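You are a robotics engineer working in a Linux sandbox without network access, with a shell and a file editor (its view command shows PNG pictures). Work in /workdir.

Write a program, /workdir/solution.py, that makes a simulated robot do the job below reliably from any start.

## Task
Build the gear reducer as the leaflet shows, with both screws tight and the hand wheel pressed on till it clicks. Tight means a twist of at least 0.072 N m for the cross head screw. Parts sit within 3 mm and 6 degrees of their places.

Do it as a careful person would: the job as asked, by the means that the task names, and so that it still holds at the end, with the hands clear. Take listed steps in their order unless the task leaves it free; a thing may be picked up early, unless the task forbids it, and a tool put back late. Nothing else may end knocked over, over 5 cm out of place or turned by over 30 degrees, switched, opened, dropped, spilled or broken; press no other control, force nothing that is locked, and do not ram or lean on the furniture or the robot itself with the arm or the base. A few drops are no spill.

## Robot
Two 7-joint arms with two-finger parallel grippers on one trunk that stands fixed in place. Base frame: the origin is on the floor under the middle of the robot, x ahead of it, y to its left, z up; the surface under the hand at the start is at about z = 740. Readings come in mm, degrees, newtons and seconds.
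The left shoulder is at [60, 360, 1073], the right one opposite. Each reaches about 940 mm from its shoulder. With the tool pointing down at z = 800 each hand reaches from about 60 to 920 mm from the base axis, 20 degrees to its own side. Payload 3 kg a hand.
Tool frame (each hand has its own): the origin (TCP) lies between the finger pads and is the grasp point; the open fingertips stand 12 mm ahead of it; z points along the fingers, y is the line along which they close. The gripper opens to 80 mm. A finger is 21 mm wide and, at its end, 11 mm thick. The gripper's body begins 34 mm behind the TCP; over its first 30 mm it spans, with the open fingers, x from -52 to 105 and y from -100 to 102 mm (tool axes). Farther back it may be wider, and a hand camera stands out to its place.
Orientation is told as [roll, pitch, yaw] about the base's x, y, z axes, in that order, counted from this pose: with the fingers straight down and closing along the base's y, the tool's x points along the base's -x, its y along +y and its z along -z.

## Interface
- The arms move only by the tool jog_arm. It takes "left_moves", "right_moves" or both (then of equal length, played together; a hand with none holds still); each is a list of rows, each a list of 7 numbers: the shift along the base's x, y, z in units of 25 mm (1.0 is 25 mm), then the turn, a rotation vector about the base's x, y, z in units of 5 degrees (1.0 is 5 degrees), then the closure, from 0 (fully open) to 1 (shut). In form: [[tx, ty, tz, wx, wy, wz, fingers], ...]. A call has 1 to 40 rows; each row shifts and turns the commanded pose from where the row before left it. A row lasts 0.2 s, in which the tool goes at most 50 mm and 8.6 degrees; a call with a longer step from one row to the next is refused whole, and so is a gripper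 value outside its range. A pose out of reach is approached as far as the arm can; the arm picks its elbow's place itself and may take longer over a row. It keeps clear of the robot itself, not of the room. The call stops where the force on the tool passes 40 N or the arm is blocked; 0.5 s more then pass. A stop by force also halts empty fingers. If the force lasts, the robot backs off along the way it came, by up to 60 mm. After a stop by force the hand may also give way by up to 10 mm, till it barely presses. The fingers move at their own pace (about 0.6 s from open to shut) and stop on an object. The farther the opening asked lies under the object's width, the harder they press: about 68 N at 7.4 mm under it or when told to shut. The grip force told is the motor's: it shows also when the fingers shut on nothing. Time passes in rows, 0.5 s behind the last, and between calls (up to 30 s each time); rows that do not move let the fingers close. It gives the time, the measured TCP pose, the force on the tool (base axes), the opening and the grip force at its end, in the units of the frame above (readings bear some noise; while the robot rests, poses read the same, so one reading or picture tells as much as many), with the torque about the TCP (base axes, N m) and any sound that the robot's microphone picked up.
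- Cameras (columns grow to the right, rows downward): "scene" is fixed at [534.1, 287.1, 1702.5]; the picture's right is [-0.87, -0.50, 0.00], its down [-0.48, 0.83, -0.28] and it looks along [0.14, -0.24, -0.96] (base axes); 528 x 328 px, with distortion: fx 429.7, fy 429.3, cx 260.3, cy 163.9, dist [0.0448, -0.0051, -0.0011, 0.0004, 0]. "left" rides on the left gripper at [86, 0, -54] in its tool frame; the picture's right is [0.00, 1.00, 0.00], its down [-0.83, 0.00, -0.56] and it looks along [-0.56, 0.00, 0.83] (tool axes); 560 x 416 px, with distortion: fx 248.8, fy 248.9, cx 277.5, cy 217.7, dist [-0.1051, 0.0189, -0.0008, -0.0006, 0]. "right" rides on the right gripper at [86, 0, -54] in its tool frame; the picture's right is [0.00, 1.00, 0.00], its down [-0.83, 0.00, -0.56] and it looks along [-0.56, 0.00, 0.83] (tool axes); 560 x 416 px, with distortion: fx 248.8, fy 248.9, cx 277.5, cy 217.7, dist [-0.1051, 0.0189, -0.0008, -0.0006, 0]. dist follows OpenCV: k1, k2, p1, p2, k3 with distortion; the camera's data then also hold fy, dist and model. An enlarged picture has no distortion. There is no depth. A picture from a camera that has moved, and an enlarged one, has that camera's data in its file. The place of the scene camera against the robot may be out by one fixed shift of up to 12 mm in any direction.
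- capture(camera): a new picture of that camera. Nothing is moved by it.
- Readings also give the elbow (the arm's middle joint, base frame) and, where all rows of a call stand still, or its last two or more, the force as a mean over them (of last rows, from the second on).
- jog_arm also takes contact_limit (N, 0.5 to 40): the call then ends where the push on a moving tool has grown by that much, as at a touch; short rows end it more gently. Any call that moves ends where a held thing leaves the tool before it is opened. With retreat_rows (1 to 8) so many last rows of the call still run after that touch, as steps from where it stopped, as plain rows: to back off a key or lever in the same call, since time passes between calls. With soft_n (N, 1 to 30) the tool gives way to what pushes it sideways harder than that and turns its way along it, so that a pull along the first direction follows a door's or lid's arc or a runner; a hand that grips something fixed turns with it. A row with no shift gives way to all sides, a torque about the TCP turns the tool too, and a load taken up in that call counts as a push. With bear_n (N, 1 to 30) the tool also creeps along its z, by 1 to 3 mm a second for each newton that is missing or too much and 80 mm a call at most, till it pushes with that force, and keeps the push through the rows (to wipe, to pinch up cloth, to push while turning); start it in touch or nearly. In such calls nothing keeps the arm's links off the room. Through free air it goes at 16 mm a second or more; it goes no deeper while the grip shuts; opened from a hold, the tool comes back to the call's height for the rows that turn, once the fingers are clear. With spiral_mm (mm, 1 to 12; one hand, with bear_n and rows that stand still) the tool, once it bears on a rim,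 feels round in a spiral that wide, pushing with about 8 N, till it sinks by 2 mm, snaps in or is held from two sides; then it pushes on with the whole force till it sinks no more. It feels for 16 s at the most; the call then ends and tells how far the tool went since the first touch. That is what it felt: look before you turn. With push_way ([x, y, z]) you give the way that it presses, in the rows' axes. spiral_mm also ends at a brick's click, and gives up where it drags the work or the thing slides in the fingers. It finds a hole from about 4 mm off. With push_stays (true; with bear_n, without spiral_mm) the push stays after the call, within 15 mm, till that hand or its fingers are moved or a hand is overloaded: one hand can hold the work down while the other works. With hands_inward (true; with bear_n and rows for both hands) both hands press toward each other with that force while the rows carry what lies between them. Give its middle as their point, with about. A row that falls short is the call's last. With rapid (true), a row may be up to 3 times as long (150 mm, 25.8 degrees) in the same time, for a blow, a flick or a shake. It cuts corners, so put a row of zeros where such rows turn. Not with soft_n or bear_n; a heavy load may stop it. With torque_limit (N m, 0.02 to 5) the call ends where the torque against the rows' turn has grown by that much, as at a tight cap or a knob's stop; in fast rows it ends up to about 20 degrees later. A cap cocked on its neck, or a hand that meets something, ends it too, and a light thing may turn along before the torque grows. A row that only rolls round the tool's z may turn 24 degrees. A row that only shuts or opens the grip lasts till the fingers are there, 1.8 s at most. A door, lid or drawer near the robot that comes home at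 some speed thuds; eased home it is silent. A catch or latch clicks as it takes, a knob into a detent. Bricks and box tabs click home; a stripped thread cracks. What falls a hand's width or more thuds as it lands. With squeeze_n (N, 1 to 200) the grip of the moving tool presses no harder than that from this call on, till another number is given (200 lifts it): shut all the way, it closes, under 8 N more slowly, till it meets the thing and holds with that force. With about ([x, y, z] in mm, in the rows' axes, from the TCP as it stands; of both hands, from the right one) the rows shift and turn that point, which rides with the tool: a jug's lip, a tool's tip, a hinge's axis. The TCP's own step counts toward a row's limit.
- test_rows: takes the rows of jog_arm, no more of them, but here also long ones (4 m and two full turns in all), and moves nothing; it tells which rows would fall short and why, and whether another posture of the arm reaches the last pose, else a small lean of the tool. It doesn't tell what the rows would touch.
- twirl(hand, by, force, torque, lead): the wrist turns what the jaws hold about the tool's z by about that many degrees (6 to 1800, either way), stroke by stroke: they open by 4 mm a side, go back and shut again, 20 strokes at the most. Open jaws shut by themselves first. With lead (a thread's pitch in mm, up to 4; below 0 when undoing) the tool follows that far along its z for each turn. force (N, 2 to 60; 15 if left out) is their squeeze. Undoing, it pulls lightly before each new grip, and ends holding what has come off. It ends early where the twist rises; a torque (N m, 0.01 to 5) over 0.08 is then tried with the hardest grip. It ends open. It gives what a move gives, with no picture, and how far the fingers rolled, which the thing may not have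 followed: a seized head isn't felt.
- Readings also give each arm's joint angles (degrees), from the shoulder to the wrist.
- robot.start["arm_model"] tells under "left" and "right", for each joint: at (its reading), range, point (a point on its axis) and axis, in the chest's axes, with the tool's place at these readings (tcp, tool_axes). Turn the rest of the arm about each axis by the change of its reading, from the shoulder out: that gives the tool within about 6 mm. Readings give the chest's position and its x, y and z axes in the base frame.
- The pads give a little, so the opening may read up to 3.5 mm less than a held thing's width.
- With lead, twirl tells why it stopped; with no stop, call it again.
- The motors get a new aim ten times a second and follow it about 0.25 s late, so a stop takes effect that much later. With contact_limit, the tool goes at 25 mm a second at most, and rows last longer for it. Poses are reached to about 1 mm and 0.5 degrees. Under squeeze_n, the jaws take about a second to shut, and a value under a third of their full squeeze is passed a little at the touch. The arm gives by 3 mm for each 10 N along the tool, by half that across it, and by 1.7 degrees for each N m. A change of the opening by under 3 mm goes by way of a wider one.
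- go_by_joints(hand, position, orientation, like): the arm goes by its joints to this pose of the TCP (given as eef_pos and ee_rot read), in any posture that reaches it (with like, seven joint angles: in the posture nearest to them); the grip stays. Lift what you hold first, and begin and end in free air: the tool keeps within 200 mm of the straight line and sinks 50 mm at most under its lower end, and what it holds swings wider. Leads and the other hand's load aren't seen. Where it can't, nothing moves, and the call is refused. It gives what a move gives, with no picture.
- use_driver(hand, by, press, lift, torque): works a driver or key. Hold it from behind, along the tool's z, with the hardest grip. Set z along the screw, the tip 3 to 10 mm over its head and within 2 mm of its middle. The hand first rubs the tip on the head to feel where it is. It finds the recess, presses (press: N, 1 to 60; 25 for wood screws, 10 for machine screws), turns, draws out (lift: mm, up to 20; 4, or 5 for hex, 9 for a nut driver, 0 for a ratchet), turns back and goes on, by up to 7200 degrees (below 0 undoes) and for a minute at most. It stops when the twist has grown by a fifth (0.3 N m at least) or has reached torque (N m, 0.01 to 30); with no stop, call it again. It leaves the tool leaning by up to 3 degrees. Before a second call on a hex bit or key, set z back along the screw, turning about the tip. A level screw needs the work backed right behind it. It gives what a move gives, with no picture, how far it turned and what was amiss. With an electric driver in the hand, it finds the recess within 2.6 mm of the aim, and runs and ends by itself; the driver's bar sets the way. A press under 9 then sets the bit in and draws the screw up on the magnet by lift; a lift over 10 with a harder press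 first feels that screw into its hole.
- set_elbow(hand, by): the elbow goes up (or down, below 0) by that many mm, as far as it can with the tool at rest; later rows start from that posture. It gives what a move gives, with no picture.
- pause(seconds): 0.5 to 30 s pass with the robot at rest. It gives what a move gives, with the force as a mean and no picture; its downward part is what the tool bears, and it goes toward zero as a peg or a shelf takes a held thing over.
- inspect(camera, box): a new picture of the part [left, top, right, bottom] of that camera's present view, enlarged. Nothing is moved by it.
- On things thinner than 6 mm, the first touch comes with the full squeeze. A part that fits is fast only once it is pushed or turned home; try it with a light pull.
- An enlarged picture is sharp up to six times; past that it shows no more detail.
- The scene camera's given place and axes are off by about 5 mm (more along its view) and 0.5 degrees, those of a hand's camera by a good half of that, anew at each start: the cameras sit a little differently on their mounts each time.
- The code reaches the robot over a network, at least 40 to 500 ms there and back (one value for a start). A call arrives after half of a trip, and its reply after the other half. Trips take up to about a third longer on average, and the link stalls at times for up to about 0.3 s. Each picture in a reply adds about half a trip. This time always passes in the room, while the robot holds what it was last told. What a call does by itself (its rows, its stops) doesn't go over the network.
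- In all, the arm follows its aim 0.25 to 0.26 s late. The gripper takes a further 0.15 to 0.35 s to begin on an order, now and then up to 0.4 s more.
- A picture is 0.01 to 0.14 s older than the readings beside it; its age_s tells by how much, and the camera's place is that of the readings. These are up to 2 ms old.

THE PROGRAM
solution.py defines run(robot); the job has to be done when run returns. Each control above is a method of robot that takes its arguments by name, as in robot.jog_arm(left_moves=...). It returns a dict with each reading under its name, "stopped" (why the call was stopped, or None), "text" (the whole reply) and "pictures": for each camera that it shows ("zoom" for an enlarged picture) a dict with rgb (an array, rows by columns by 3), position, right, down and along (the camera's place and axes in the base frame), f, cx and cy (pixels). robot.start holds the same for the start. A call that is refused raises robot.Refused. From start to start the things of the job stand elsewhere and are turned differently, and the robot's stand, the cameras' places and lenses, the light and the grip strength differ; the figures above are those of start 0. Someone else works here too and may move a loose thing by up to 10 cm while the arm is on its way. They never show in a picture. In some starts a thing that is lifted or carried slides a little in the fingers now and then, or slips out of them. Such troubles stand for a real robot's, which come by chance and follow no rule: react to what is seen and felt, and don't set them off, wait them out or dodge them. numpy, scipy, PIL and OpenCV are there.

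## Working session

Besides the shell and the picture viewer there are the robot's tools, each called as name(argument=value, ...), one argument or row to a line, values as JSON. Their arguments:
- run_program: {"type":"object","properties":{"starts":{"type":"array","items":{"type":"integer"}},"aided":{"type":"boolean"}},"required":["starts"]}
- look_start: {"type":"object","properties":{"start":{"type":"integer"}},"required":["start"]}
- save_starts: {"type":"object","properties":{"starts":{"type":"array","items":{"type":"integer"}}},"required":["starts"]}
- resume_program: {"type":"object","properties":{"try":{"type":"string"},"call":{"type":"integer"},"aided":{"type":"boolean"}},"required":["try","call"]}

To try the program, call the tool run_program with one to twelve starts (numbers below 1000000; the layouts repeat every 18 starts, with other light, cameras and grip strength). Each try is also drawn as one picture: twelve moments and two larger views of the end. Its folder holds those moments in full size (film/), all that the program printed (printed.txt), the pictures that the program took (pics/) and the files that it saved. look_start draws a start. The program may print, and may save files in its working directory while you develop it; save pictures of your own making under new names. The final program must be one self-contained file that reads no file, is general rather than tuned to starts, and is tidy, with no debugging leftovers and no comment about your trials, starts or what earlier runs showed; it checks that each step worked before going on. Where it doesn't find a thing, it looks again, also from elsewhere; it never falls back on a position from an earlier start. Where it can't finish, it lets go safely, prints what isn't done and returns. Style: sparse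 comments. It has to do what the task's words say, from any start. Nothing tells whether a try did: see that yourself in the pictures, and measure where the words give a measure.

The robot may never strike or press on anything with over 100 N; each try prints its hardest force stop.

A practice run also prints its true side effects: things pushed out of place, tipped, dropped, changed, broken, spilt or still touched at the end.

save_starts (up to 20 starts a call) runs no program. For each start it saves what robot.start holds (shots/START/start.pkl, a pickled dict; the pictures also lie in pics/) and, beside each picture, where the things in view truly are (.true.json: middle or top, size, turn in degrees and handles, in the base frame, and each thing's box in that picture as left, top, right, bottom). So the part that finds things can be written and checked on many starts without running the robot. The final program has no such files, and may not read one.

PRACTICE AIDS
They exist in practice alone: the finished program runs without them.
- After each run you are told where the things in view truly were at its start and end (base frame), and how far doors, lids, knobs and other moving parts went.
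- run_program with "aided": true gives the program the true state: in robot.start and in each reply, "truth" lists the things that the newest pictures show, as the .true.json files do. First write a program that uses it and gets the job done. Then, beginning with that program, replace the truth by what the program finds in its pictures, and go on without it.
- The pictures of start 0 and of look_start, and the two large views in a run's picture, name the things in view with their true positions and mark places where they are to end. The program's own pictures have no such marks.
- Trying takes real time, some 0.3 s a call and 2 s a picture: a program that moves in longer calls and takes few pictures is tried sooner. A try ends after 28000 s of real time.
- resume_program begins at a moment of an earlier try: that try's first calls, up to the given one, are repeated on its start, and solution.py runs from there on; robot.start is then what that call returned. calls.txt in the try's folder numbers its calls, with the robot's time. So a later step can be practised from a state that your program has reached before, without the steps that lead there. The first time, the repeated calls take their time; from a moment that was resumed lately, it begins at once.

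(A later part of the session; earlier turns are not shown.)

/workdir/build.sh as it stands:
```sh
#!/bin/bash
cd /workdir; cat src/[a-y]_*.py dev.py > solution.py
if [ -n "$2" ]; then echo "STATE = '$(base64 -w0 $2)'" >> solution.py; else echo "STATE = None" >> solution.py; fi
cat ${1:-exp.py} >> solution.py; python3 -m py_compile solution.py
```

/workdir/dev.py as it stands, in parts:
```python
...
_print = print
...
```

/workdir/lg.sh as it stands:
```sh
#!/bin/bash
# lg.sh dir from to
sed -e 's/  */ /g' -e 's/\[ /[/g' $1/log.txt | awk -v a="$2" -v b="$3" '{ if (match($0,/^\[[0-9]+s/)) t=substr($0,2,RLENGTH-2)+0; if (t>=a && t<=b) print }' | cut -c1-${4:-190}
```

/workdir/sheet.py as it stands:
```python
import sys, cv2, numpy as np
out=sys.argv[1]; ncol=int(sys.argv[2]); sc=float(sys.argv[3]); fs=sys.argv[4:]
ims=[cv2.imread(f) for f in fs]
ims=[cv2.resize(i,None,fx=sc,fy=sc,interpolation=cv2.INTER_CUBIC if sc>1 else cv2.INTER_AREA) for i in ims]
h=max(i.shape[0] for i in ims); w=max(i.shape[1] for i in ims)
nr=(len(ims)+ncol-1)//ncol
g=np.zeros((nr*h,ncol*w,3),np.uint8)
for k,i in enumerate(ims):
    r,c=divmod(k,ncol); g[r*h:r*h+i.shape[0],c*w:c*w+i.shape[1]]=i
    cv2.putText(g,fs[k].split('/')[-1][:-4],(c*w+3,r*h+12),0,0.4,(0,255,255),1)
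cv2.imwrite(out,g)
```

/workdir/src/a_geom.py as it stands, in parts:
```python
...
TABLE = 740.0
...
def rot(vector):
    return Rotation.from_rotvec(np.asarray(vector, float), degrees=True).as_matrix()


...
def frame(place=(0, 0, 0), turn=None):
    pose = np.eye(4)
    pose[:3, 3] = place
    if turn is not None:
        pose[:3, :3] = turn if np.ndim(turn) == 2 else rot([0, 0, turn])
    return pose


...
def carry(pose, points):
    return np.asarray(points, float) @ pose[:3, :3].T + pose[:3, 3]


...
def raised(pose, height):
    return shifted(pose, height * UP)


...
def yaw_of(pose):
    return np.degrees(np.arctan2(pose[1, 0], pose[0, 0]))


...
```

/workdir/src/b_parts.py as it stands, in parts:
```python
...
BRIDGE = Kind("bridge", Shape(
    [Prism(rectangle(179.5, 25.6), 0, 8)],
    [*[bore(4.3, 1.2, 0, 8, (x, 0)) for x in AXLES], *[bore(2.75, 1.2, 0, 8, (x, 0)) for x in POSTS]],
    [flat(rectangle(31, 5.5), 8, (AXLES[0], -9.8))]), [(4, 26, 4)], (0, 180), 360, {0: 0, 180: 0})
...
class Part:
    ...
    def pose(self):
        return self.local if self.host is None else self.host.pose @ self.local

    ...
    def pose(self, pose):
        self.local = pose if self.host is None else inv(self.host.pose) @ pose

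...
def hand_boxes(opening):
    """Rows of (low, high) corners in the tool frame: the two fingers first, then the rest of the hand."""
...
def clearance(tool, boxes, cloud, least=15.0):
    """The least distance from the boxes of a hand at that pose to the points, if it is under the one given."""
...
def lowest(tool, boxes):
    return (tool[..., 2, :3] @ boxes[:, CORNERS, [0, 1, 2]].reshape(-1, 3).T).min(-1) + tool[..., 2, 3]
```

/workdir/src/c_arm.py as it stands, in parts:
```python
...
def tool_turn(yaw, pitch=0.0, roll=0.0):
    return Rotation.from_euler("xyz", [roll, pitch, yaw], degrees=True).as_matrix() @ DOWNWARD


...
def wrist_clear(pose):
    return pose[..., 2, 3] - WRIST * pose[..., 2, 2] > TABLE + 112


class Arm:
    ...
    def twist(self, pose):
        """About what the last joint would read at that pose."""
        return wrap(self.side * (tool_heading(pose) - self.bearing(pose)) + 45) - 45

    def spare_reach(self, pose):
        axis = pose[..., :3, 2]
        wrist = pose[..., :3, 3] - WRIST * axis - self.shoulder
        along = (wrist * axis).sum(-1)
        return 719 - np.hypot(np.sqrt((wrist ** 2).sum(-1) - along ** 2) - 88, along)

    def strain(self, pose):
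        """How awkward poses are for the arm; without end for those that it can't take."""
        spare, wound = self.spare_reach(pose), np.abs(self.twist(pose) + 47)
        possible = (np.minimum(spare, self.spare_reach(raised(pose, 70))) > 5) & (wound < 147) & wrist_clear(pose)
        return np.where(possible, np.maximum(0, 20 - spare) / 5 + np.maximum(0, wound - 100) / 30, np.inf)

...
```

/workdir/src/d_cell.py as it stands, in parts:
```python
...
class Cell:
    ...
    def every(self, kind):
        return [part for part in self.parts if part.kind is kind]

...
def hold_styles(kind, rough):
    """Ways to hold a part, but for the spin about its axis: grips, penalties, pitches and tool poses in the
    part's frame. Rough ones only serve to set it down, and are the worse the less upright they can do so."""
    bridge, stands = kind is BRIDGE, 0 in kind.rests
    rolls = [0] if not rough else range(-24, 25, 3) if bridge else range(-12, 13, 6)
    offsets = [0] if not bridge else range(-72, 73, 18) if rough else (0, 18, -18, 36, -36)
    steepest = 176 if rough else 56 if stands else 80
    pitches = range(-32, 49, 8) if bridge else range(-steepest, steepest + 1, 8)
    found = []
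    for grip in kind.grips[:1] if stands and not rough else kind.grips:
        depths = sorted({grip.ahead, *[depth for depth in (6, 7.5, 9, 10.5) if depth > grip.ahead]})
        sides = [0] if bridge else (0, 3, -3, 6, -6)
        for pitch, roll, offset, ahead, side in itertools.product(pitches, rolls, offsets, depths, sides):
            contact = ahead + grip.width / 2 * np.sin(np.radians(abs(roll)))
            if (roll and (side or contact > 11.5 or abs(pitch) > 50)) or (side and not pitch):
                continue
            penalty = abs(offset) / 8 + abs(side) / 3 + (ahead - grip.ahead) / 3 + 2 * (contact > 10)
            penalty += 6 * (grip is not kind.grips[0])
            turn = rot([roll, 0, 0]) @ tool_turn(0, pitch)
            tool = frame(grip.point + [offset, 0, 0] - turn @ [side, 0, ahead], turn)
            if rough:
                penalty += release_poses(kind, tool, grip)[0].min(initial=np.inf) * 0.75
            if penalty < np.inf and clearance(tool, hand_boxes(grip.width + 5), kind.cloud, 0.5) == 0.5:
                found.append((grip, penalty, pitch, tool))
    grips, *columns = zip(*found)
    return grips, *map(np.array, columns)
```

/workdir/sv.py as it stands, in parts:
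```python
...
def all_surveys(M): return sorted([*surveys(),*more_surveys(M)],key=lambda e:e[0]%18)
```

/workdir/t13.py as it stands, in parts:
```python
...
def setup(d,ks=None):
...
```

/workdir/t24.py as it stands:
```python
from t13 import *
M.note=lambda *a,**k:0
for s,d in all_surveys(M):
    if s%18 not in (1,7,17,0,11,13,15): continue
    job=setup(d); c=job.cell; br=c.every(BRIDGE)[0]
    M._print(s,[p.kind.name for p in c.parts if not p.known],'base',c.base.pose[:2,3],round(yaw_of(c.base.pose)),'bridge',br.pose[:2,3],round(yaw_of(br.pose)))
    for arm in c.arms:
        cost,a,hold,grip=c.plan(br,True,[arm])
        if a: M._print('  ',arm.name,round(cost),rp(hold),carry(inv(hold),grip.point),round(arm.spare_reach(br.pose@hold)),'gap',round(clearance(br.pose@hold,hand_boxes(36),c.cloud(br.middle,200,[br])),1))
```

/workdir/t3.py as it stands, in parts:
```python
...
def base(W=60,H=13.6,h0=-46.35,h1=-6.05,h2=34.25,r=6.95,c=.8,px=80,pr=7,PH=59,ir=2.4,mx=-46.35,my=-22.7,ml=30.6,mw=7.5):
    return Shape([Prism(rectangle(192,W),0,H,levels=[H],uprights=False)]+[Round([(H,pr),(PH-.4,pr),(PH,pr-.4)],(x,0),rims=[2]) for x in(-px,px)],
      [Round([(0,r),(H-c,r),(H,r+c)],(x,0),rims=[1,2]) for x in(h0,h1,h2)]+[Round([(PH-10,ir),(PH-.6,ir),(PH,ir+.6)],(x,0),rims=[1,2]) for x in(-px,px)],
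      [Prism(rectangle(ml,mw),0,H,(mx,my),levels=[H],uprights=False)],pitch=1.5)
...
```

```bash
cd /workdir && cat > t25.py <<'EOF'
from t13 import *
M.note=lambda *a,**k:0
for s,d in all_surveys(M):
    if s%18 not in (1,7): continue
    job=setup(d); c=job.cell; br=c.every(BRIDGE)[0]
    M._print(s,'base',c.base.pose[:2,3],round(yaw_of(c.base.pose)),'bridge',br.pose[:3,3],round(yaw_of(br.pose)))
    grip=BRIDGE.grips[0]
    cloud=c.cloud(br.middle,200,[br])
    for arm in c.arms:
        rows=[]
        for spin in (0,180):
          for pitch in range(-56,57,4):
            for roll in range(-30,31,2):
              for off in range(-72,73,18):
                for ahead in (4,6,7.5,9):
                    contact=ahead+13*np.sin(np.radians(abs(roll)))
                    if contact>12.5: continue
                    turn=rot([roll,0,0])@tool_turn(0,pitch)
                    tool=br.pose@frame(turn=spin)@frame(grip.point+[off,0,0]-turn@[0,0,ahead],turn)
                    sp=arm.spare_reach(tool); sp2=arm.spare_reach(raised(tool,70))
                    if min(sp,sp2)<0 or abs(arm.twist(tool)+47)>147 or not wrist_clear(tool): continue
                    rows.append((abs(roll)+abs(pitch)/4,spin,pitch,roll,off,ahead,contact,sp,sp2,tool))
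        rows.sort(key=lambda r:r[0]); n=0
        M._print(arm.name,len(rows))
        for r in rows:
            tool=r[-1]; low=lowest(tool,hand_boxes(36))-TABLE
            if low<0: continue
            gaps=[clearance(tool,hand_boxes(36)[i:i+1],cloud) for i in range(12)]
            own=clearance(tool,hand_boxes(31),carry(br.pose,BRIDGE.cloud),3)
            if min(gaps)>0.5 and own>0.3:
                M._print('   ',np.array(r[1:-1]).round(1),'low',round(low,1),'gap',round(min(gaps),1),np.argmin(gaps),'own',round(own,1), 'twist',round(float(arm.twist(tool)))); n+=1
                if n>14: break
EOF
python3 t25.py
```

```text
1 base [708.  22.] -78 bridge [862.  38. 754.] -103
left 1814
    [  0.    0.   20.  -36.    7.5  11.9   0.8  11.4] low 2.8 gap 2.8 3 own 2.1 twist -83
    [180.    0.  -20.   36.    7.5  11.9   0.8  11.4] low 2.8 gap 2.8 0 own 2.1 twist 97
    [  0.   -4.   20.  -36.    6.   10.4   1.   11.9] low 0.8 gap 0.7 3 own 2.1 twist -84
    [  0.   -4.   20.  -36.    7.5  11.9   1.8  12.6] low 2.2 gap 2.2 3 own 2.1 twist -84
    [180.    4.  -20.   36.    6.   10.4   1.   11.9] low 0.8 gap 0.7 0 own 2.1 twist 96
    [180.    4.  -20.   36.    7.5  11.9   1.8  12.6] low 2.2 gap 2.2 0 own 2.1 twist 96
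    [  0.   -8.   20.  -36.    7.5  11.9   2.3  13.2] low 1.7 gap 1.6 3 own 2.1 twist -85
    [  0.   -8.   20.  -18.    7.5  11.9   0.5  11.4] low 1.7 gap 1.6 3 own 2.1 twist -84
    [  0.    0.   22.  -36.    7.5  12.4   5.4  16.6] low 1.8 gap 1.9 3 own 2.1 twist -83
    [  0.    0.   22.  -18.    7.5  12.4   3.1  14.3] low 1.8 gap 1.9 3 own 2.1 twist -82
    [ 0.   0.  22.   0.   7.5 12.4  0.3 11.5] low 1.8 gap 1.9 3 own 2.1 twist -81
    [180.    0.  -22.    0.    7.5  12.4   0.3  11.5] low 1.8 gap 1.9 0 own 2.1 twist 99
    [180.    0.  -22.   18.    7.5  12.4   3.1  14.3] low 1.8 gap 1.9 0 own 2.1 twist 98
    [180.    0.  -22.   36.    7.5  12.4   5.4  16.6] low 1.8 gap 1.9 0 own 2.1 twist 97
    [180.    8.  -20.   18.    7.5  11.9   0.5  11.4] low 1.7 gap 1.6 0 own 2.1 twist 96
right 1525
    [180.  -36.    0.  -72.    7.5   7.5   0.7  12.8] low 6.2 gap 1.7 0 own 2.7 twist -55
    [180.  -36.    0.  -72.    9.    9.    1.4  13.4] low 7.4 gap 2.0 6 own 2.7 twist -55
    [180.  -32.   -2.  -72.    7.5   8.    1.5  13.1] low 8.3 gap 0.6 7 own 2.6 twist -55
    [180.  -32.   -2.  -72.    9.    9.5   2.2  13.7] low 9.6 gap 0.6 7 own 2.6 twist -55
    [180.  -36.   -2.  -72.    7.5   8.    4.7  17.1] low 5.3 gap 0.6 7 own 2.6 twist -55
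    [180.  -36.   -2.  -72.    9.    9.5   5.4  17.7] low 6.5 gap 0.6 7 own 2.6 twist -55
115 base [721.  31.] -109 bridge [866.  62. 754.] -85
left 3158
    [  0.  -20.    4.  -72.    9.    9.9   0.7   9.5] low 9.9 gap 1.3 3 own 2.5 twist -70
    [  0.  -24.    4.  -72.    9.    9.9   2.8  12.2] low 9.4 gap 1.5 3 own 2.5 twist -70
    [  0.  -28.    4.  -72.    9.    9.9   4.5  14.5] low 8.9 gap 1.8 3 own 2.5 twist -70
    [  0.  -24.    6.  -72.    9.   10.4   8.2  18. ] low 8.3 gap 0.8 6 own 2.4 twist -71
    [  0.  -28.    6.  -72.    9.   10.4   9.6  20. ] low 7.8 gap 1.2 3 own 2.4 twist -71
    [  0.  -28.    8.  -72.    9.   10.8  14.6  25.4] low 6.7 gap 0.6 3 own 2.3 twist -71
    [ 0.  -4.  20.   0.   7.5 11.9  0.5 11.1] low 2.2 gap 0.7 7 own 2.1 twist -65
    [  0.  -12.   20.   18.    7.5  11.9   0.5  12.1] low 1.2 gap 0.7 6 own 2.1 twist -66
right 2
```

```bash
cd /workdir && grep -n -i "bridge" runs/029_start1/log.txt | cut -c1-220 | head -40; cat runs/029_start1/printed.txt | head; grep -n -i "bridge" runs/029_start7/log.txt | cut -c1-220 | head -40;  cat runs/029_start7/printed.txt | head -20
```

```text
6:[12s #9]  blob bridge 0.61 [863.11  38.51] 77.19
7:[12s #10] n002 identify bridge 0.60 0.91 [860.92  37.86 752.7 ] -102.68
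28:[74s #23]  ===== making room for the bridge
29:[111s #25] n011 locate bridge 0.59 0.79 [ 0.54 -1.88 -0.63 -0.1   0.25 -0.12]
30:[114s #26]  pick bridge left 39.23 -102.76 [ -5.41 -23.16   0.  ] 7.78 [-18.   -0.    9.5] 4.00
32:!!!!! Trying again: the fingers missed the bridge.
33:[127s #33] n012 locate bridge 0.17 0.25 [ 1.76 -7.79  0.24 -0.04  0.01  0.13]
34:!!!!! Trying again: the bridge is not where it was.
35:[141s #37]  blob bridge 0.52 [894.37  25.18] 74.97
36:[141s #38] n013 identify bridge 0.61 0.93 [898.83  27.24 739.89] -102.51
37:!!!!! Trying again: there is no way to take the bridge.
38:!!!!! Trying again: there is no way to take the bridge.
39:!!!!! Trying again: there is no way to take the bridge.
40:!!!!! Trying again: there is no way to take the bridge.
41:!!!!! Trying again: there is no way to take the bridge.
42:!!!!! Stopped: there is no way to take the bridge. Not done: making room for the bridge, making room for the hand wheel, a bush, a bush, a bush, the input shaft, the short shaft, the short shaft, the spacer, the doubl
[125s] Trying again: the fingers missed the bridge.
[127s] Trying again: the bridge is not where it was.
[141s] Trying again: there is no way to take the bridge.
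[141s] Trying again: there is no way to take the bridge.
[141s] Trying again: there is no way to take the bridge.
[141s] Trying again: there is no way to take the bridge.
[141s] Trying again: there is no way to take the bridge.
[141s] Stopped: there is no way to take the bridge. Not done: making room for the bridge, making room for the hand wheel, a bush, a bush, a bush, the input shaft, the short shaft, the short shaft, the spacer, the double gear, the pinion, the output gear, the bridge, a screw, a screw, starting a screw, tightening a screw, tightening a screw, the hand wheel.
4:[10s #8]  blob bridge 0.62 [866.54  63.77] 95.20
5:[10s #9] n001 identify bridge 0.62 0.92 [864.06  62.81 753.34] -84.94
36:[53s #27]  ===== making room for the bridge
37:[110s #29] n015 locate bridge 0.62 0.87 [ 0.96 -0.42  1.21  0.2  -0.06  0.02]
38:[113s #30]  pick bridge left 29.96 -86.44 [ -6.12 -21.56   0.  ] 9.00 [ 0.  -0.   9.5] 4.00
41:!!!!! Trying again: the hand met something on its way to the bridge.
42:[120s #35] n016 locate bridge 0.61 0.87 [ 0.65  0.42 -0.35  0.42  0.06  0.31]
43:[122s #36]  pick bridge left 30.68 -86.21 [ -5.6  -21.52   0.  ] 7.95 [ 0.  -0.   9.5] 4.00
46:!!!!! Trying again: the hand met something on its way to the bridge.
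47:[129s #41] n017 locate bridge 0.63 0.87 [-0.59  0.41 -0.13 -0.13  0.04 -0.34]
48:[131s #42]  pick bridge left 30.62 -86.53 [ -5.85 -21.45   0.  ] 8.67 [ 0.  -0.   9.5] 4.00
51:!!!!! Trying again: the hand met something on its way to the bridge.
52:[138s #47] n018 locate bridge 0.62 0.85 [ 0.32 -0.28  0.8  -0.   -0.05 -0.  ]
53:[140s #48]  pick bridge left 30.11 -86.53 [ -5.86 -21.49   0.  ] 8.55 [ 0.  -0.   9.5] 4.00
55:!!!!! Trying again: the fingers missed the bridge.
56:[152s #55] n019 locate bridge 0.21 0.31 [-2.9  -5.27  0.19 -0.21 -0.02 -0.15]
57:!!!!! Trying again: the bridge is not where it was.
58:[175s #64]  blob bridge 0.89 [888.87  58.51] 94.60
59:[175s #65] n020 identify bridge 0.58 0.86 [882.33  63.5  753.44] -84.46
60:!!!!! Trying again: there is no way to take the bridge.
61:!!!!! Trying again: there is no way to take the bridge.
62:!!!!! Stopped: there is no way to take the bridge. Not done: making room for the bridge, making room for the hand wheel, a bush, a bush, a bush, the input shaft, the short shaft, the short shaft, the spacer, the doubl
[118s] Trying again: the hand met something on its way to the bridge.
[127s] Trying again: the hand met something on its way to the bridge.
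[136s] Trying again: the hand met something on its way to the bridge.
[149s] Trying again: the fingers missed the bridge.
[152s] Trying again: the bridge is not where it was.
[175s] Trying again: there is no way to take the bridge.
[175s] Trying again: there is no way to take the bridge.
[175s] Stopped: there is no way to take the bridge. Not done: making room for the bridge, making room for the hand wheel, a bush, a bush, a bush, the input shaft, the short shaft, the short shaft, the spacer, the double gear, the pinion, the output gear, the bridge, a screw, a screw, starting a screw, tightening a screw, tightening a screw, the hand wheel.
```

```bash
cd /workdir && python3 - <<'EOF'
import re
p='src/d_cell.py'; s=open(p).read()
s=s.replace("range(-24, 25, 3) if bridge","range(-24, 25, 2) if bridge")
s=s.replace("range(-72, 73, 18) if rough else","range(-80, 81, 20) if rough else")
s=s.replace("pitches = range(-32, 49, 8) if bridge","pitches = range(-40, 49, 8) if bridge")
s=s.replace("contact > 11.5 or","contact > 12.5 or")
s=s.replace("(ahead - grip.ahead) / 3 + 2 * (contact > 10)","(ahead - grip.ahead) / 3 + 3 * max(0, contact - 9.8)")
open(p,'w').write(s)
p='src/c_arm.py'; s=open(p).read()
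s=s.replace("self.spare_reach(raised(pose, 70))) > 5)","self.spare_reach(raised(pose, 70))) > 3)")
open(p,'w').write(s)
EOF
./build.sh exp0.py; time python3 t24.py
```

```text
0 [] base [664.  53.] -68 bridge [799. -17.] -67
   left 19 [0. 0.] [-80.   0.   9.] 30 gap 3.6
   right 19 [-6. -8.] [ 0.  -0.   7.5] 6 gap 3.4
1 [] base [708.  22.] -78 bridge [862.  38.] -103
   left 49 [20. -8.] [-79.22  -0.    17.13] 4 gap 3.3
   right 44 [  0. -40.] [-61.28  -0.    61.92] 9 gap 2.0
115 [] base [721.  31.] -109 bridge [866.  62.] -85
   left 35 [  4. -24.] [-73.08   0.    38.54] 4 gap 2.5
11 [] base [660.  29.] -90 bridge [785. -22.] -110
   left 15 [ 6. -8.] [0.  0.  7.5] 3 gap 7.1
   right 8 [ 0. -8.] [0. 0. 6.] 18 gap 7.8
13 [] base [672.  36.] -87 bridge [794.   8.] -66
   left 9 [ 0. -8.] [-19.81   0.     6.78] 20 gap 5.8
   right 17 [-8.  0.] [0.  0.  7.5] 6 gap 7.6
15 [] base [661.  57.] -111 bridge [840.  61.] -90
   left 19 [ 8. -8.] [-19.81   0.     6.78] 4 gap 2.9
   right 43 [-15. -16.] [-76.9   -0.    26.05] 4 gap 2.2
17 [] base [702.  72.] -63 bridge [820.  22.] -92
   left 18 [ 6. -8.] [-19.81   0.    10.28] 3 gap 7.1
   right 27 [-4. -8.] [-79.22   0.    15.13] 6 gap 3.0
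real	0m34.014s
user	0m40.941s
sys	0m1.210s
```

run_program(
  starts=[1,7,0,9],
  aided=true,
)

```text
start 1: the program ran to its end; ended at 1433 s after 466 calls; force stops 0; side effects: none; picture: runs/030_start1/film.png
truly, at the start (base frame, mm): reducer base middle [708.0, 22.0, 769.0], turned -78.0 degrees; flanged bush middle [724.0, 213.0, 748.0], turned -91.0 degrees; input shaft middle [830.0, 387.0, 783.0], turned -68.0 degrees; flanged bush middle [743.0, 161.0, 748.0], turned -81.0 degrees; short shaft middle [846.0, 347.0, 774.0], turned -68.0 degrees; flanged bush middle [713.0, 277.0, 748.0], turned -104.0 degrees; short shaft middle [863.0, 307.0, 774.0], turned -68.0 degrees; pinion gear middle [574.0, 84.0, 757.0], turned -119.0 degrees; double gear middle [671.0, 350.0, 757.0], turned -95.0 degrees; gear spacer middle [578.0, -92.0, 747.0], turned -67.0 degrees; output gear middle [646.0, -205.0, 751.0], turned -117.0 degrees; bearing bridge middle [862.0, 38.0, 758.0], turned -103.0 degrees; hand wheel middle [622.0, -45.0, 749.0], turned -75.0 degrees
truly, at the end (base frame, mm): reducer base middle [719.0, 31.0, 769.0], turned -74.0 degrees; flanged bush middle [717.0, 36.0, 754.0], turned -104.0 degrees; input shaft middle [706.0, 75.0, 789.0], turned -102.0 degrees; flanged bush middle [706.0, 75.0, 754.0], turned -123.0 degrees; short shaft middle [717.0, 36.0, 780.0], turned -70.0 degrees; flanged bush middle [728.0, -3.0, 754.0], turned -131.0 degrees; short shaft middle [728.0, -2.0, 780.0], turned -71.0 degrees; pinion gear middle [706.0, 75.0, 780.0], turned -157.0 degrees; double gear middle [717.0, 36.0, 780.0], turned -127.0 degrees; gear spacer middle [728.0, -3.0, 768.0], turned -35.0 degrees; output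 gear middle [728.0, -2.0, 786.0], turned -73.0 degrees; bearing bridge middle [719.0, 31.0, 803.0], turned -74.0 degrees; cross head screw middle [697.0, 108.0, 803.0], turned -135.0 degrees; cross head screw middle [741.0, -46.0, 803.0], turned -114.0 degrees; hand wheel middle [706.0, 76.0, 823.0], turned -69.0 degrees
[1269s] Trying again: the fingers have no proper hold of the screw.
[1270s] Trying again: the base is not where it was.
[1420s] The reducer is built.

start 7: the program ran to its end; ended at 1152 s after 446 calls; force stops 0; side effects: none; picture: runs/030_start7/film.png
truly, at the start (base frame, mm): reducer base middle [721.0, 31.0, 769.0], turned -109.0 degrees; flanged bush middle [726.0, 218.0, 748.0], turned -80.0 degrees; input shaft middle [826.0, 393.0, 783.0], turned -72.0 degrees; flanged bush middle [590.0, 159.0, 748.0], turned -106.0 degrees; short shaft middle [839.0, 352.0, 774.0], turned -72.0 degrees; flanged bush middle [687.0, 323.0, 748.0], turned -108.0 degrees; short shaft middle [852.0, 311.0, 774.0], turned -72.0 degrees; pinion gear middle [648.0, 191.0, 757.0], turned -104.0 degrees; double gear middle [607.0, 313.0, 757.0], turned -70.0 degrees; gear spacer middle [588.0, -108.0, 747.0], turned -110.0 degrees; output gear middle [645.0, -217.0, 751.0], turned -109.0 degrees; bearing bridge middle [866.0, 62.0, 758.0], turned -85.0 degrees; hand wheel middle [617.0, -27.0, 749.0], turned -126.0 degrees
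truly, at the end (base frame, mm): reducer base middle [722.0, 31.0, 769.0], turned -109.0 degrees; flanged bush middle [737.0, 74.0, 754.0], turned -109.0 degrees; input shaft middle [737.0, 74.0, 789.0], turned -115.0 degrees; flanged bush middle [723.0, 36.0, 754.0], turned -108.0 degrees; short shaft middle [724.0, 36.0, 780.0], turned -108.0 degrees; flanged bush middle [710.0, -2.0, 754.0], turned 172.0 degrees; short shaft middle [710.0, -2.0, 780.0], turned -114.0 degrees; pinion gear middle [737.0, 74.0, 779.0], turned -114.0 degrees; double gear middle [723.0, 36.0, 779.0], turned -108.0 degrees; gear spacer middle [710.0, -2.0, 768.0], turned -119.0 degrees; output gear middle [710.0, -2.0, 786.0], turned -54.0 degrees; bearing bridge middle [722.0, 30.0, 803.0], turned -109.0 degrees; cross head screw middle [748.0, 106.0, 803.0], turned -165.0 degrees; cross head screw middle [695.0, -45.0, 803.0], turned -128.0 degrees; hand wheel middle [737.0, 74.0, 823.0], turned -114.0 degrees
[1135s] The reducer is built.

start 0: the program ran to its end; ended at 1184 s after 451 calls; force stops 0; side effects: none; picture: runs/030_start0/film.png
truly, at the start (base frame, mm): reducer base middle [664.0, 53.0, 769.0], turned -68.0 degrees; flanged bush middle [776.0, 175.0, 748.0], turned -91.0 degrees; input shaft middle [786.0, 423.0, 783.0], turned -89.0 degrees; flanged bush middle [699.0, 258.0, 748.0], turned -72.0 degrees; short shaft middle [787.0, 380.0, 774.0], turned -89.0 degrees; flanged bush middle [722.0, 354.0, 748.0], turned -96.0 degrees; short shaft middle [788.0, 337.0, 774.0], turned -89.0 degrees; pinion gear middle [630.0, 214.0, 757.0], turned -68.0 degrees; double gear middle [627.0, 293.0, 757.0], turned -77.0 degrees; gear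 spacer middle [631.0, -163.0, 747.0], turned -53.0 degrees; output gear middle [597.0, -226.0, 751.0], turned -82.0 degrees; bearing bridge middle [799.0, -17.0, 758.0], turned -67.0 degrees; hand wheel middle [732.0, -154.0, 749.0], turned -80.0 degrees; bridge rest middle [799.0, -17.0, 747.0], turned -67.0 degrees; cross screwdriver middle [786.0, -331.0, 755.0], turned -20.0 degrees
truly, at the end (base frame, mm): reducer base middle [663.0, 53.0, 769.0], turned -67.0 degrees; flanged bush middle [645.0, 95.0, 754.0], turned 171.0 degrees; input shaft middle [645.0, 95.0, 789.0], turned -100.0 degrees; flanged bush middle [660.0, 58.0, 754.0], turned -80.0 degrees; short shaft middle [661.0, 58.0, 780.0], turned -127.0 degrees; flanged bush middle [676.0, 21.0, 754.0], turned 173.0 degrees; short shaft middle [676.0, 21.0, 780.0], turned -127.0 degrees; pinion gear middle [645.0, 95.0, 779.0], turned -41.0 degrees; double gear middle [661.0, 58.0, 779.0], turned -67.0 degrees; gear spacer middle [677.0, 21.0, 768.0], turned -11.0 degrees; output gear middle [676.0, 21.0, 786.0], turned -67.0 degrees; bearing bridge middle [663.0, 53.0, 803.0], turned -67.0 degrees; cross head screw middle [631.0, 126.0, 803.0], turned -152.0 degrees; cross head screw middle [694.0, -21.0, 803.0], turned -138.0 degrees; hand wheel middle [645.0, 95.0, 823.0], turned -56.0 degrees; cross screwdriver middle [786.0, -331.0, 755.0], turned -20.0 degrees
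[147s] Trying again: the bush did not go home.
[1169s] The reducer is built.

start 9: the program ran to its end; ended at 1347 s after 476 calls; force stops 0; side effects: none; picture: runs/030_start9/film.png
truly, at the start (base frame, mm): reducer base middle [638.0, 48.0, 769.0], turned -127.0 degrees; flanged bush middle [730.0, 192.0, 748.0], turned -106.0 degrees; input shaft middle [791.0, 336.0, 783.0], turned -87.0 degrees; flanged bush middle [860.0, 227.0, 748.0], turned -115.0 degrees; short shaft middle [793.0, 293.0, 774.0], turned -87.0 degrees; flanged bush middle [674.0, 356.0, 748.0], turned -88.0 degrees; short shaft middle [795.0, 250.0, 774.0], turned -87.0 degrees; pinion gear middle [605.0, 190.0, 757.0], turned -107.0 degrees; double gear middle [640.0, 285.0, 757.0], turned -97.0 degrees; gear spacer middle [684.0, -145.0, 747.0], turned -81.0 degrees; output gear middle [578.0, -91.0, 751.0], turned -91.0 degrees; bearing bridge middle [791.0, 23.0, 758.0], turned -67.0 degrees; cross head screw middle [796.0, 207.0, 757.0], turned -87.0 degrees; cross head screw middle [798.0, 164.0, 757.0], turned -87.0 degrees; hand wheel middle [772.0, -119.0, 749.0], turned -61.0 degrees; shaft holder middle [795.0, 251.0, 748.0], turned -87.0 degrees
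truly, at the end (base frame, mm): reducer base middle [638.0, 48.0, 769.0], turned -126.0 degrees; flanged bush middle [665.0, 86.0, 754.0], turned -103.0 degrees; input shaft middle [665.0, 86.0, 789.0], turned -134.0 degrees; flanged bush middle [641.0, 53.0, 754.0], turned -93.0 degrees; short shaft middle [641.0, 53.0, 780.0], turned -123.0 degrees; flanged bush middle [618.0, 21.0, 754.0], turned 127.0 degrees; short shaft middle [618.0, 20.0, 780.0], turned -137.0 degrees; pinion gear middle [665.0, 85.0, 779.0], turned -134.0 degrees; double gear middle [641.0, 53.0, 779.0], turned -123.0 degrees; output gear middle [618.0, 20.0, 786.0], turned -73.0 degrees; bearing bridge middle [638.0, 48.0, 803.0], turned -126.0 degrees; cross head screw middle [685.0, 113.0, 803.0], turned -129.0 degrees; cross head screw middle [591.0, -16.0, 803.0], turned -136.0 degrees; hand wheel middle [665.0, 86.0, 823.0], turned -47.0 degrees; cross screwdriver middle [762.0, -318.0, 755.0], turned -34.0 degrees
[443s] Trying again: the double gear does not sit in the fingers as it should.
[645s] Trying again: the output gear did not go home.
[1337s] The reducer is built.
```

```bash
cd /workdir && ./lg.sh runs/030_start1 0 175 200; echo ......; ./lg.sh runs/030_start1 1130 1433 220
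```

```text
[0s #0] ===== finding the parts
[2s #2] n000 calibrate left 0.93 [-4.34 1.48 6.37 0. -0.06 -0.2 ]
[5s #4] n001 calibrate right 0.96 [-3.11 -2. 0.27 -0.19 -0.21 0.03]
[12s #8] n002 identify base 0.67 0.88 [706.91 22.29 739.41] -78.39
[12s #9] n003 identify holder 0.41 0.79 [862.54 308.94 738.09] -67.33
[12s #10] n004 identify bridge 0.61 0.93 [861.22 38.07 752.95] -102.67
[12s #11] n005 identify output gear 0.41 0.89 [644.96 -204.53 738.63] 131.88
[12s #12] n006 identify pinion 0.48 0.82 [573.36 84.78 739.79] 60.82
[12s #13] n007 identify hand wheel 0.67 0.60 [620.77 -44.77 741.58] -0.10
[12s #14] n008 identify bush 0.64 0.88 [741.91 161.03 739.98] -0.05
[12s #15] n009 identify bush 0.63 0.88 [723.28 213.14 739.9 ] 0.07
[12s #16] n010 identify bush 0.62 0.89 [711.91 276.78 740.16] -0.08
[12s #17] n011 identify spacer 0.58 0.87 [576.75 -92.19 738.17] 1.83
[58s #23] n012 identify double gear 0.43 0.71 [672.03 350.26 739.6 ] 98.61
[58s #23] ===== making room for the spacer
[58s #23] ===== making room for the double gear
[58s #23] ===== making room for the pinion
[58s #23] ===== making room for the output gear
[58s #23] ===== making room for the bridge
[96s #26] n013 locate bridge 0.45 0.85 [2.07 0.64 -1.46 0.02 0.14 0.22]
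[99s #27] pick bridge right 37.34 78.66 [30.52 -10.27 0. ] 5.82 [-67.84 0. 48.39] 4.00 0.14
[105s #30] gripped 25.80 [0.3 -0.2 0.9] -0.18
[107s #32] n014 in hand bridge 0.75 0.90 [1.08 -0.04 -0.76 0.01 0.01 -0.12]
[107s #32] set down 8.20 [660.02 -404.21 744.73] 3.00
[126s #37] ===== making room for the hand wheel
[126s #37] ===== fitting the bush
[137s #40] n015 locate bush 0.63 0.91 [1.68 -0.4 0.6 -0.06 0.27 -0.02]
[140s #41] pick bush left 10.27 -0.07 [0.01 8. 0. ] 58.43 [0. 0. 10.5] 13.00 0.00
[146s #44] gripped 18.20 [-1.4 -0.6 0.7] 0.34
[152s #47] n016 in hand bush 0.49 0.98 [1.16 0.02 1.1 0.09 0.57 0.02]
[152s #48] n017 base 0.64 0.79 [0.96 -0.34 0.16 -0.14 0.02 -0.36]
[160s #50] bear 5 [0.1 -0.31 0.99 0.15 -0.15 0.21] [0.2 0.6 5.5]
[162s #52] n018 in hand bush 0.54 0.95 [-0. -0.03 0.01 0.07 0.49 0.01]
[162s #52] landed [0.08 -0.23 0.98 -0.34 0.46 0.22]
[168s #55] n019 base 0.63 0.81 [0.58 -0.45 0.4 -0.22 -0.11 0.33]
[168s #55] n020 lift bush 0.66 0.84 0.00 [-0.17 0.17 0.45 -0.06 -0.09 -0. ]
 truth reducer base [708.0, 22.0, 769.0] foot/top [740.0, 799.0] yaw -78.0 tilt 0
 truth flanged bush [698.0, 67.0, 754.0] foot/top [745.0, 762.0] yaw -119.0 tilt 0
[168s #55] ===== fitting the bush
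[173s #57] n021 locate bush 0.63 0.91 [1.1 -1.18 1.16 0.13 0.09 -0.19]
[175s #58] pick bush left 2.69 -50.13 [0. -0. 0.] 117.25 [0. 0. 9.] 13.00 0.00
......
[1140s #372] stroke 7.60 17.98 239.96 [-0.03 0.02 -0.05] [1.2 -2.6 0.3]
 <jog_arm #376> stopped in row 3 (right hand): the force on the tool changed by as much as was asked; the commanded pose now lies on the row's line, as far along as the tool got
 at [724.7, -54.5, 819.5] [0.3, 0.2, -170.2] F [0.4, -0.6, -0.7] T [-0.04, 0.02, 0.01] 15.4
 <jog_arm #380> stopped in row 4 (right hand): the torque grew by the amount asked; the commanded pose is now the measured one
 at [725.4, -53.5, 820.7] [-0.1, 0.2, 172.4] F [-0.6, 0.1, -0.2] T [-0.01, -0.01, 0.02] 7.1
[1160s #380] stroke 7.10 17.48 17.38 [-0.01 -0.01 0.02] [-0.6 0.1 -0.2]
 <jog_arm #384> stopped in row 4 (right hand): the force on the tool changed by as much as was asked; the commanded pose now lies on the row's line, as far along as the tool got
 at [726.0, -53.4, 818.9] [0.2, 0.2, -170.1] F [-0.2, 1.3, -0.7] T [0.0, -0.01, -0.01] 15.2
 <jog_arm #388> stopped in row 4 (right hand): the torque grew by the amount asked; the commanded pose is now the measured one
 at [725.5, -54.8, 820.8] [0.0, 0.3, 177.2] F [-0.7, 0.6, -0.6] T [-0.08, -0.03, 0.0] 7.3
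[1173s #388] stroke 7.30 16.88 12.58 [-0.08 -0.03 0. ] [-0.7 0.6 -0.6]
[1179s #392] n102 base 0.54 0.85 [-0.97 -0.81 0.21 0.04 -0.32 -0.61]
[1179s #392] n103 lift screw 0.59 0.92 0.00 [-0. 0.1 -0.07 -0.22 0.07 -0.04]
 truth reducer base [709.0, 24.0, 769.0] foot/top [740.0, 799.0] yaw -79.0 tilt 0
 truth cross head screw [724.0, -54.0, 803.0] foot/top [795.0, 811.0] yaw -119.0 tilt 0
[1179s #392] ===== tightening the first screw
[1199s #395] n104 base 0.50 0.70 [3.62 2.1 0.78 -0.03 0.61 0.22]
 <jog_arm #398> stopped in row 5 (left hand): the force on the tool changed by as much as was asked; the commanded pose now lies on the row's line, as far along as the tool got
 at [695.1, 103.1, 818.7] [0.0, 0.2, 52.9] F [0.5, -0.5, 0.3] T [-0.02, 0.0, 0.0] 14.7
[1224s #402] stroke 7.40 15.54 240.12 [-0.05 -0.04 0.03] [-0.6 0.1 -0.1]
 <jog_arm #406> stopped in row 3 (left hand): the force on the tool changed by as much as was asked; the commanded pose now lies on the row's line, as far along as the tool got
 at [695.2, 104.1, 819.5] [0.0, 0.2, 52.8] F [-0.8, -0.7, 0.9] T [-0.01, 0.01, 0.0] 14.3
[1250s #410] stroke 7.80 16.34 239.88 [0.01 -0.02 0.06] [0.6 3.5 -0.2]
 <jog_arm #414> stopped in row 2 (left hand): the force on the tool changed by as much as was asked; the commanded pose now lies on the row's line, as far along as the tool got
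 at [695.2, 102.9, 822.7] [0.1, 0.1, 52.7] F [-1.5, -0.7, 1.4] T [-0.04, -0.03, -0.07] 14.5
!!!!! Trying again: the fingers have no proper hold of the screw.
[1270s #420] n105 base 0.33 0.40 [3.39 5.4 -0.4 -0.54 0.96 3.09]
!!!!! Trying again: the base is not where it was.
[1287s #425] n106 identify base 0.42 0.68 [717.76 30.98 740.81] -73.73
[1327s #428] n107 base 0.46 0.69 [-0.31 -1. -0.12 -0.6 0.94 -0.18]
 <jog_arm #431> stopped in row 7 (left hand): the force on the tool changed by as much as was asked; the commanded pose now lies on the row's line, as far along as the tool got
 at [696.9, 107.8, 819.5] [0.0, -0.2, 53.3] F [0.5, 0.4, 0.2] T [0.01, 0.01, 0.04] 15.2
 <jog_arm #435> stopped in row 7 (left hand): the torque grew by the amount asked; the commanded pose is now the measured one
 at [696.3, 108.1, 820.1] [-0.1, 0.1, 4.7] F [1.0, 1.5, -0.8] T [-0.1, 0.01, -0.02] 6.7
[1346s #435] stroke 6.70 17.07 48.65 [-0.1 0.01 -0.02] [1. 1.5 -0.8]
 <jog_arm #439> stopped in row 4 (left hand): the force on the tool changed by as much as was asked; the commanded pose now lies on the row's line, as far along as the tool got
 at [696.3, 107.8, 819.7] [-0.1, 0.1, 53.2] F [-0.2, 0.5, 0.2] T [-0.01, -0.03, 0.02] 14.8
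 <jog_arm #443> stopped in row 12 (left hand): the torque grew by the amount asked; the commanded pose is now the measured one
 at [697.3, 107.9, 819.7] [-0.1, -0.1, 10.2] F [0.8, 0.0, 0.3] T [-0.08, 0.01, 0.1] 7.5
[1363s #443] stroke 7.50 17.27 43.15 [-0.08 0.01 0.1 ] [0.8 0. 0.3]
[1368s #447] n108 base 0.41 0.67 [0.58 0.1 0.71 -0.4 0.8 -0.68]
[1368s #447] n109 lift screw 0.56 0.79 0.00 [0.02 -0.04 -1.5 0.09 0.37 -0.13]
 truth reducer base [719.0, 31.0, 769.0] foot/top [740.0, 799.0] yaw -74.0 tilt 0
 truth cross head screw [697.0, 108.0, 803.0] foot/top [795.0, 811.0] yaw -135.0 tilt 0
[1368s #447] ===== pressing on the hand wheel
[1384s #450] n110 locate hand wheel 0.64 0.87 [1.8 -0.15 0.38 0.18 -0.09 0.88]
[1386s #451] pick hand wheel right 2.76 40.78 [0. -0. 0.] 151.27 [0. 0. 5.] 10.00 0.00
[1392s #454] gripped 28.80 [0. 0.7 -0.2] 0.19
[1398s #457] n111 in hand hand wheel 0.52 0.94 [0.2 0.04 -0.44 0.07 -0.75 0. ]
[1398s #458] n112 base 0.43 0.62 [-0.77 -0.6 0.44 -0.07 0.36 0.85]
[1411s #460] bear 5 [1.27 0.26 -4.52 -0.01 -0.36 -0.17] [-1.3 0.1 4.6]
 <jog_arm #461> heard: snap
[1414s #461] press 12 snapsnap [1.17 1.96 -0.12 -0.15 -0.08 -0.07] [-1.5 0.3 12.6]
[1416s #462] landed [-1.28 1.41 -0.02 0.04 -0.17 -0.07]
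[1420s #465] n113 base 0.45 0.65 [-0.56 0.46 0.28 -0.17 0.35 -0.04]
[1420s #465] n114 lift hand wheel 0.62 0.90 1.50 [-0.17 0.39 0.82 -0.57 0.24 -0.01]
 truth reducer base [719.0, 31.0, 769.0] foot/top [740.0, 799.0] yaw -74.0 tilt 0
 truth hand wheel [706.0, 76.0, 823.0] foot/top [814.0, 832.0] yaw -69.0 tilt 1
!!!!! The reducer is built.
```

View /workdir/runs/030_start1/film.png

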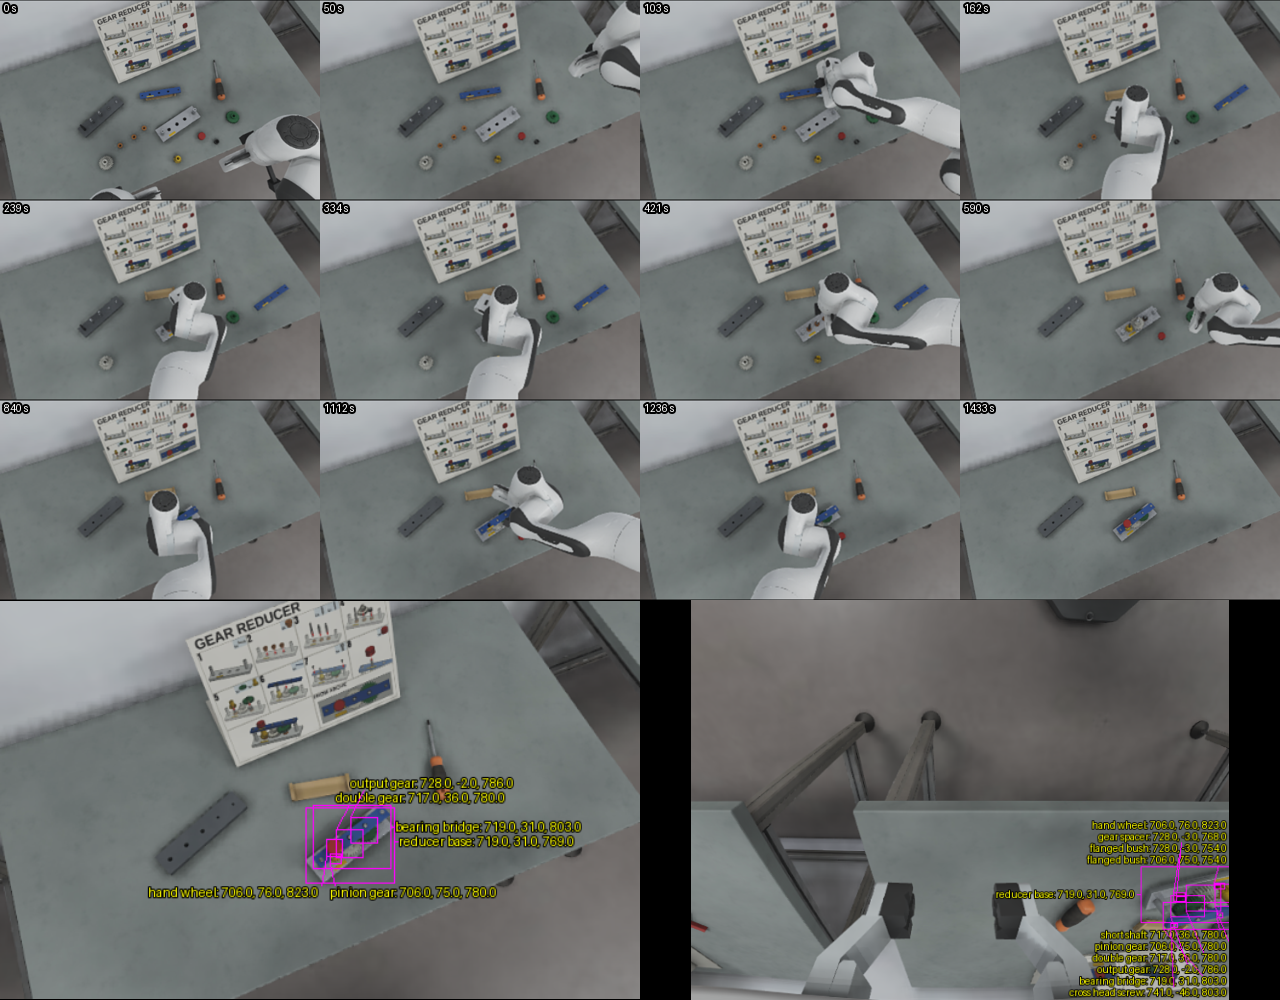

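```bash
cd /workdir && python3 sheet.py pics/a.png 3 0.9 runs/030_start1/n10[2-7].jpg; sed -n 395,421p runs/030_start1/calls.txt | cut -c1-200
```

```text
395 1199.7 s inspect
396 1207.4 s jog_arm
397 1208.6 s jog_arm
398 1210.7 s jog_arm
399 1212.0 s jog_arm
400 1215.5 s jog_arm
401 1216.7 s jog_arm
402 1224.0 s jog_arm
403 1227.7 s jog_arm
404 1229.0 s jog_arm
405 1235.8 s jog_arm
406 1237.5 s jog_arm
407 1238.7 s jog_arm
408 1241.3 s jog_arm
409 1242.5 s jog_arm
410 1249.7 s jog_arm
411 1251.7 s jog_arm
412 1253.0 s jog_arm
413 1259.9 s jog_arm
414 1261.3 s jog_arm
415 1262.7 s jog_arm
416 1265.5 s jog_arm
417 1267.3 s jog_arm
418 1269.3 s jog_arm
419 1270.5 s jog_arm
420 1271.0 s inspect
421 1278.1 s jog_arm
```

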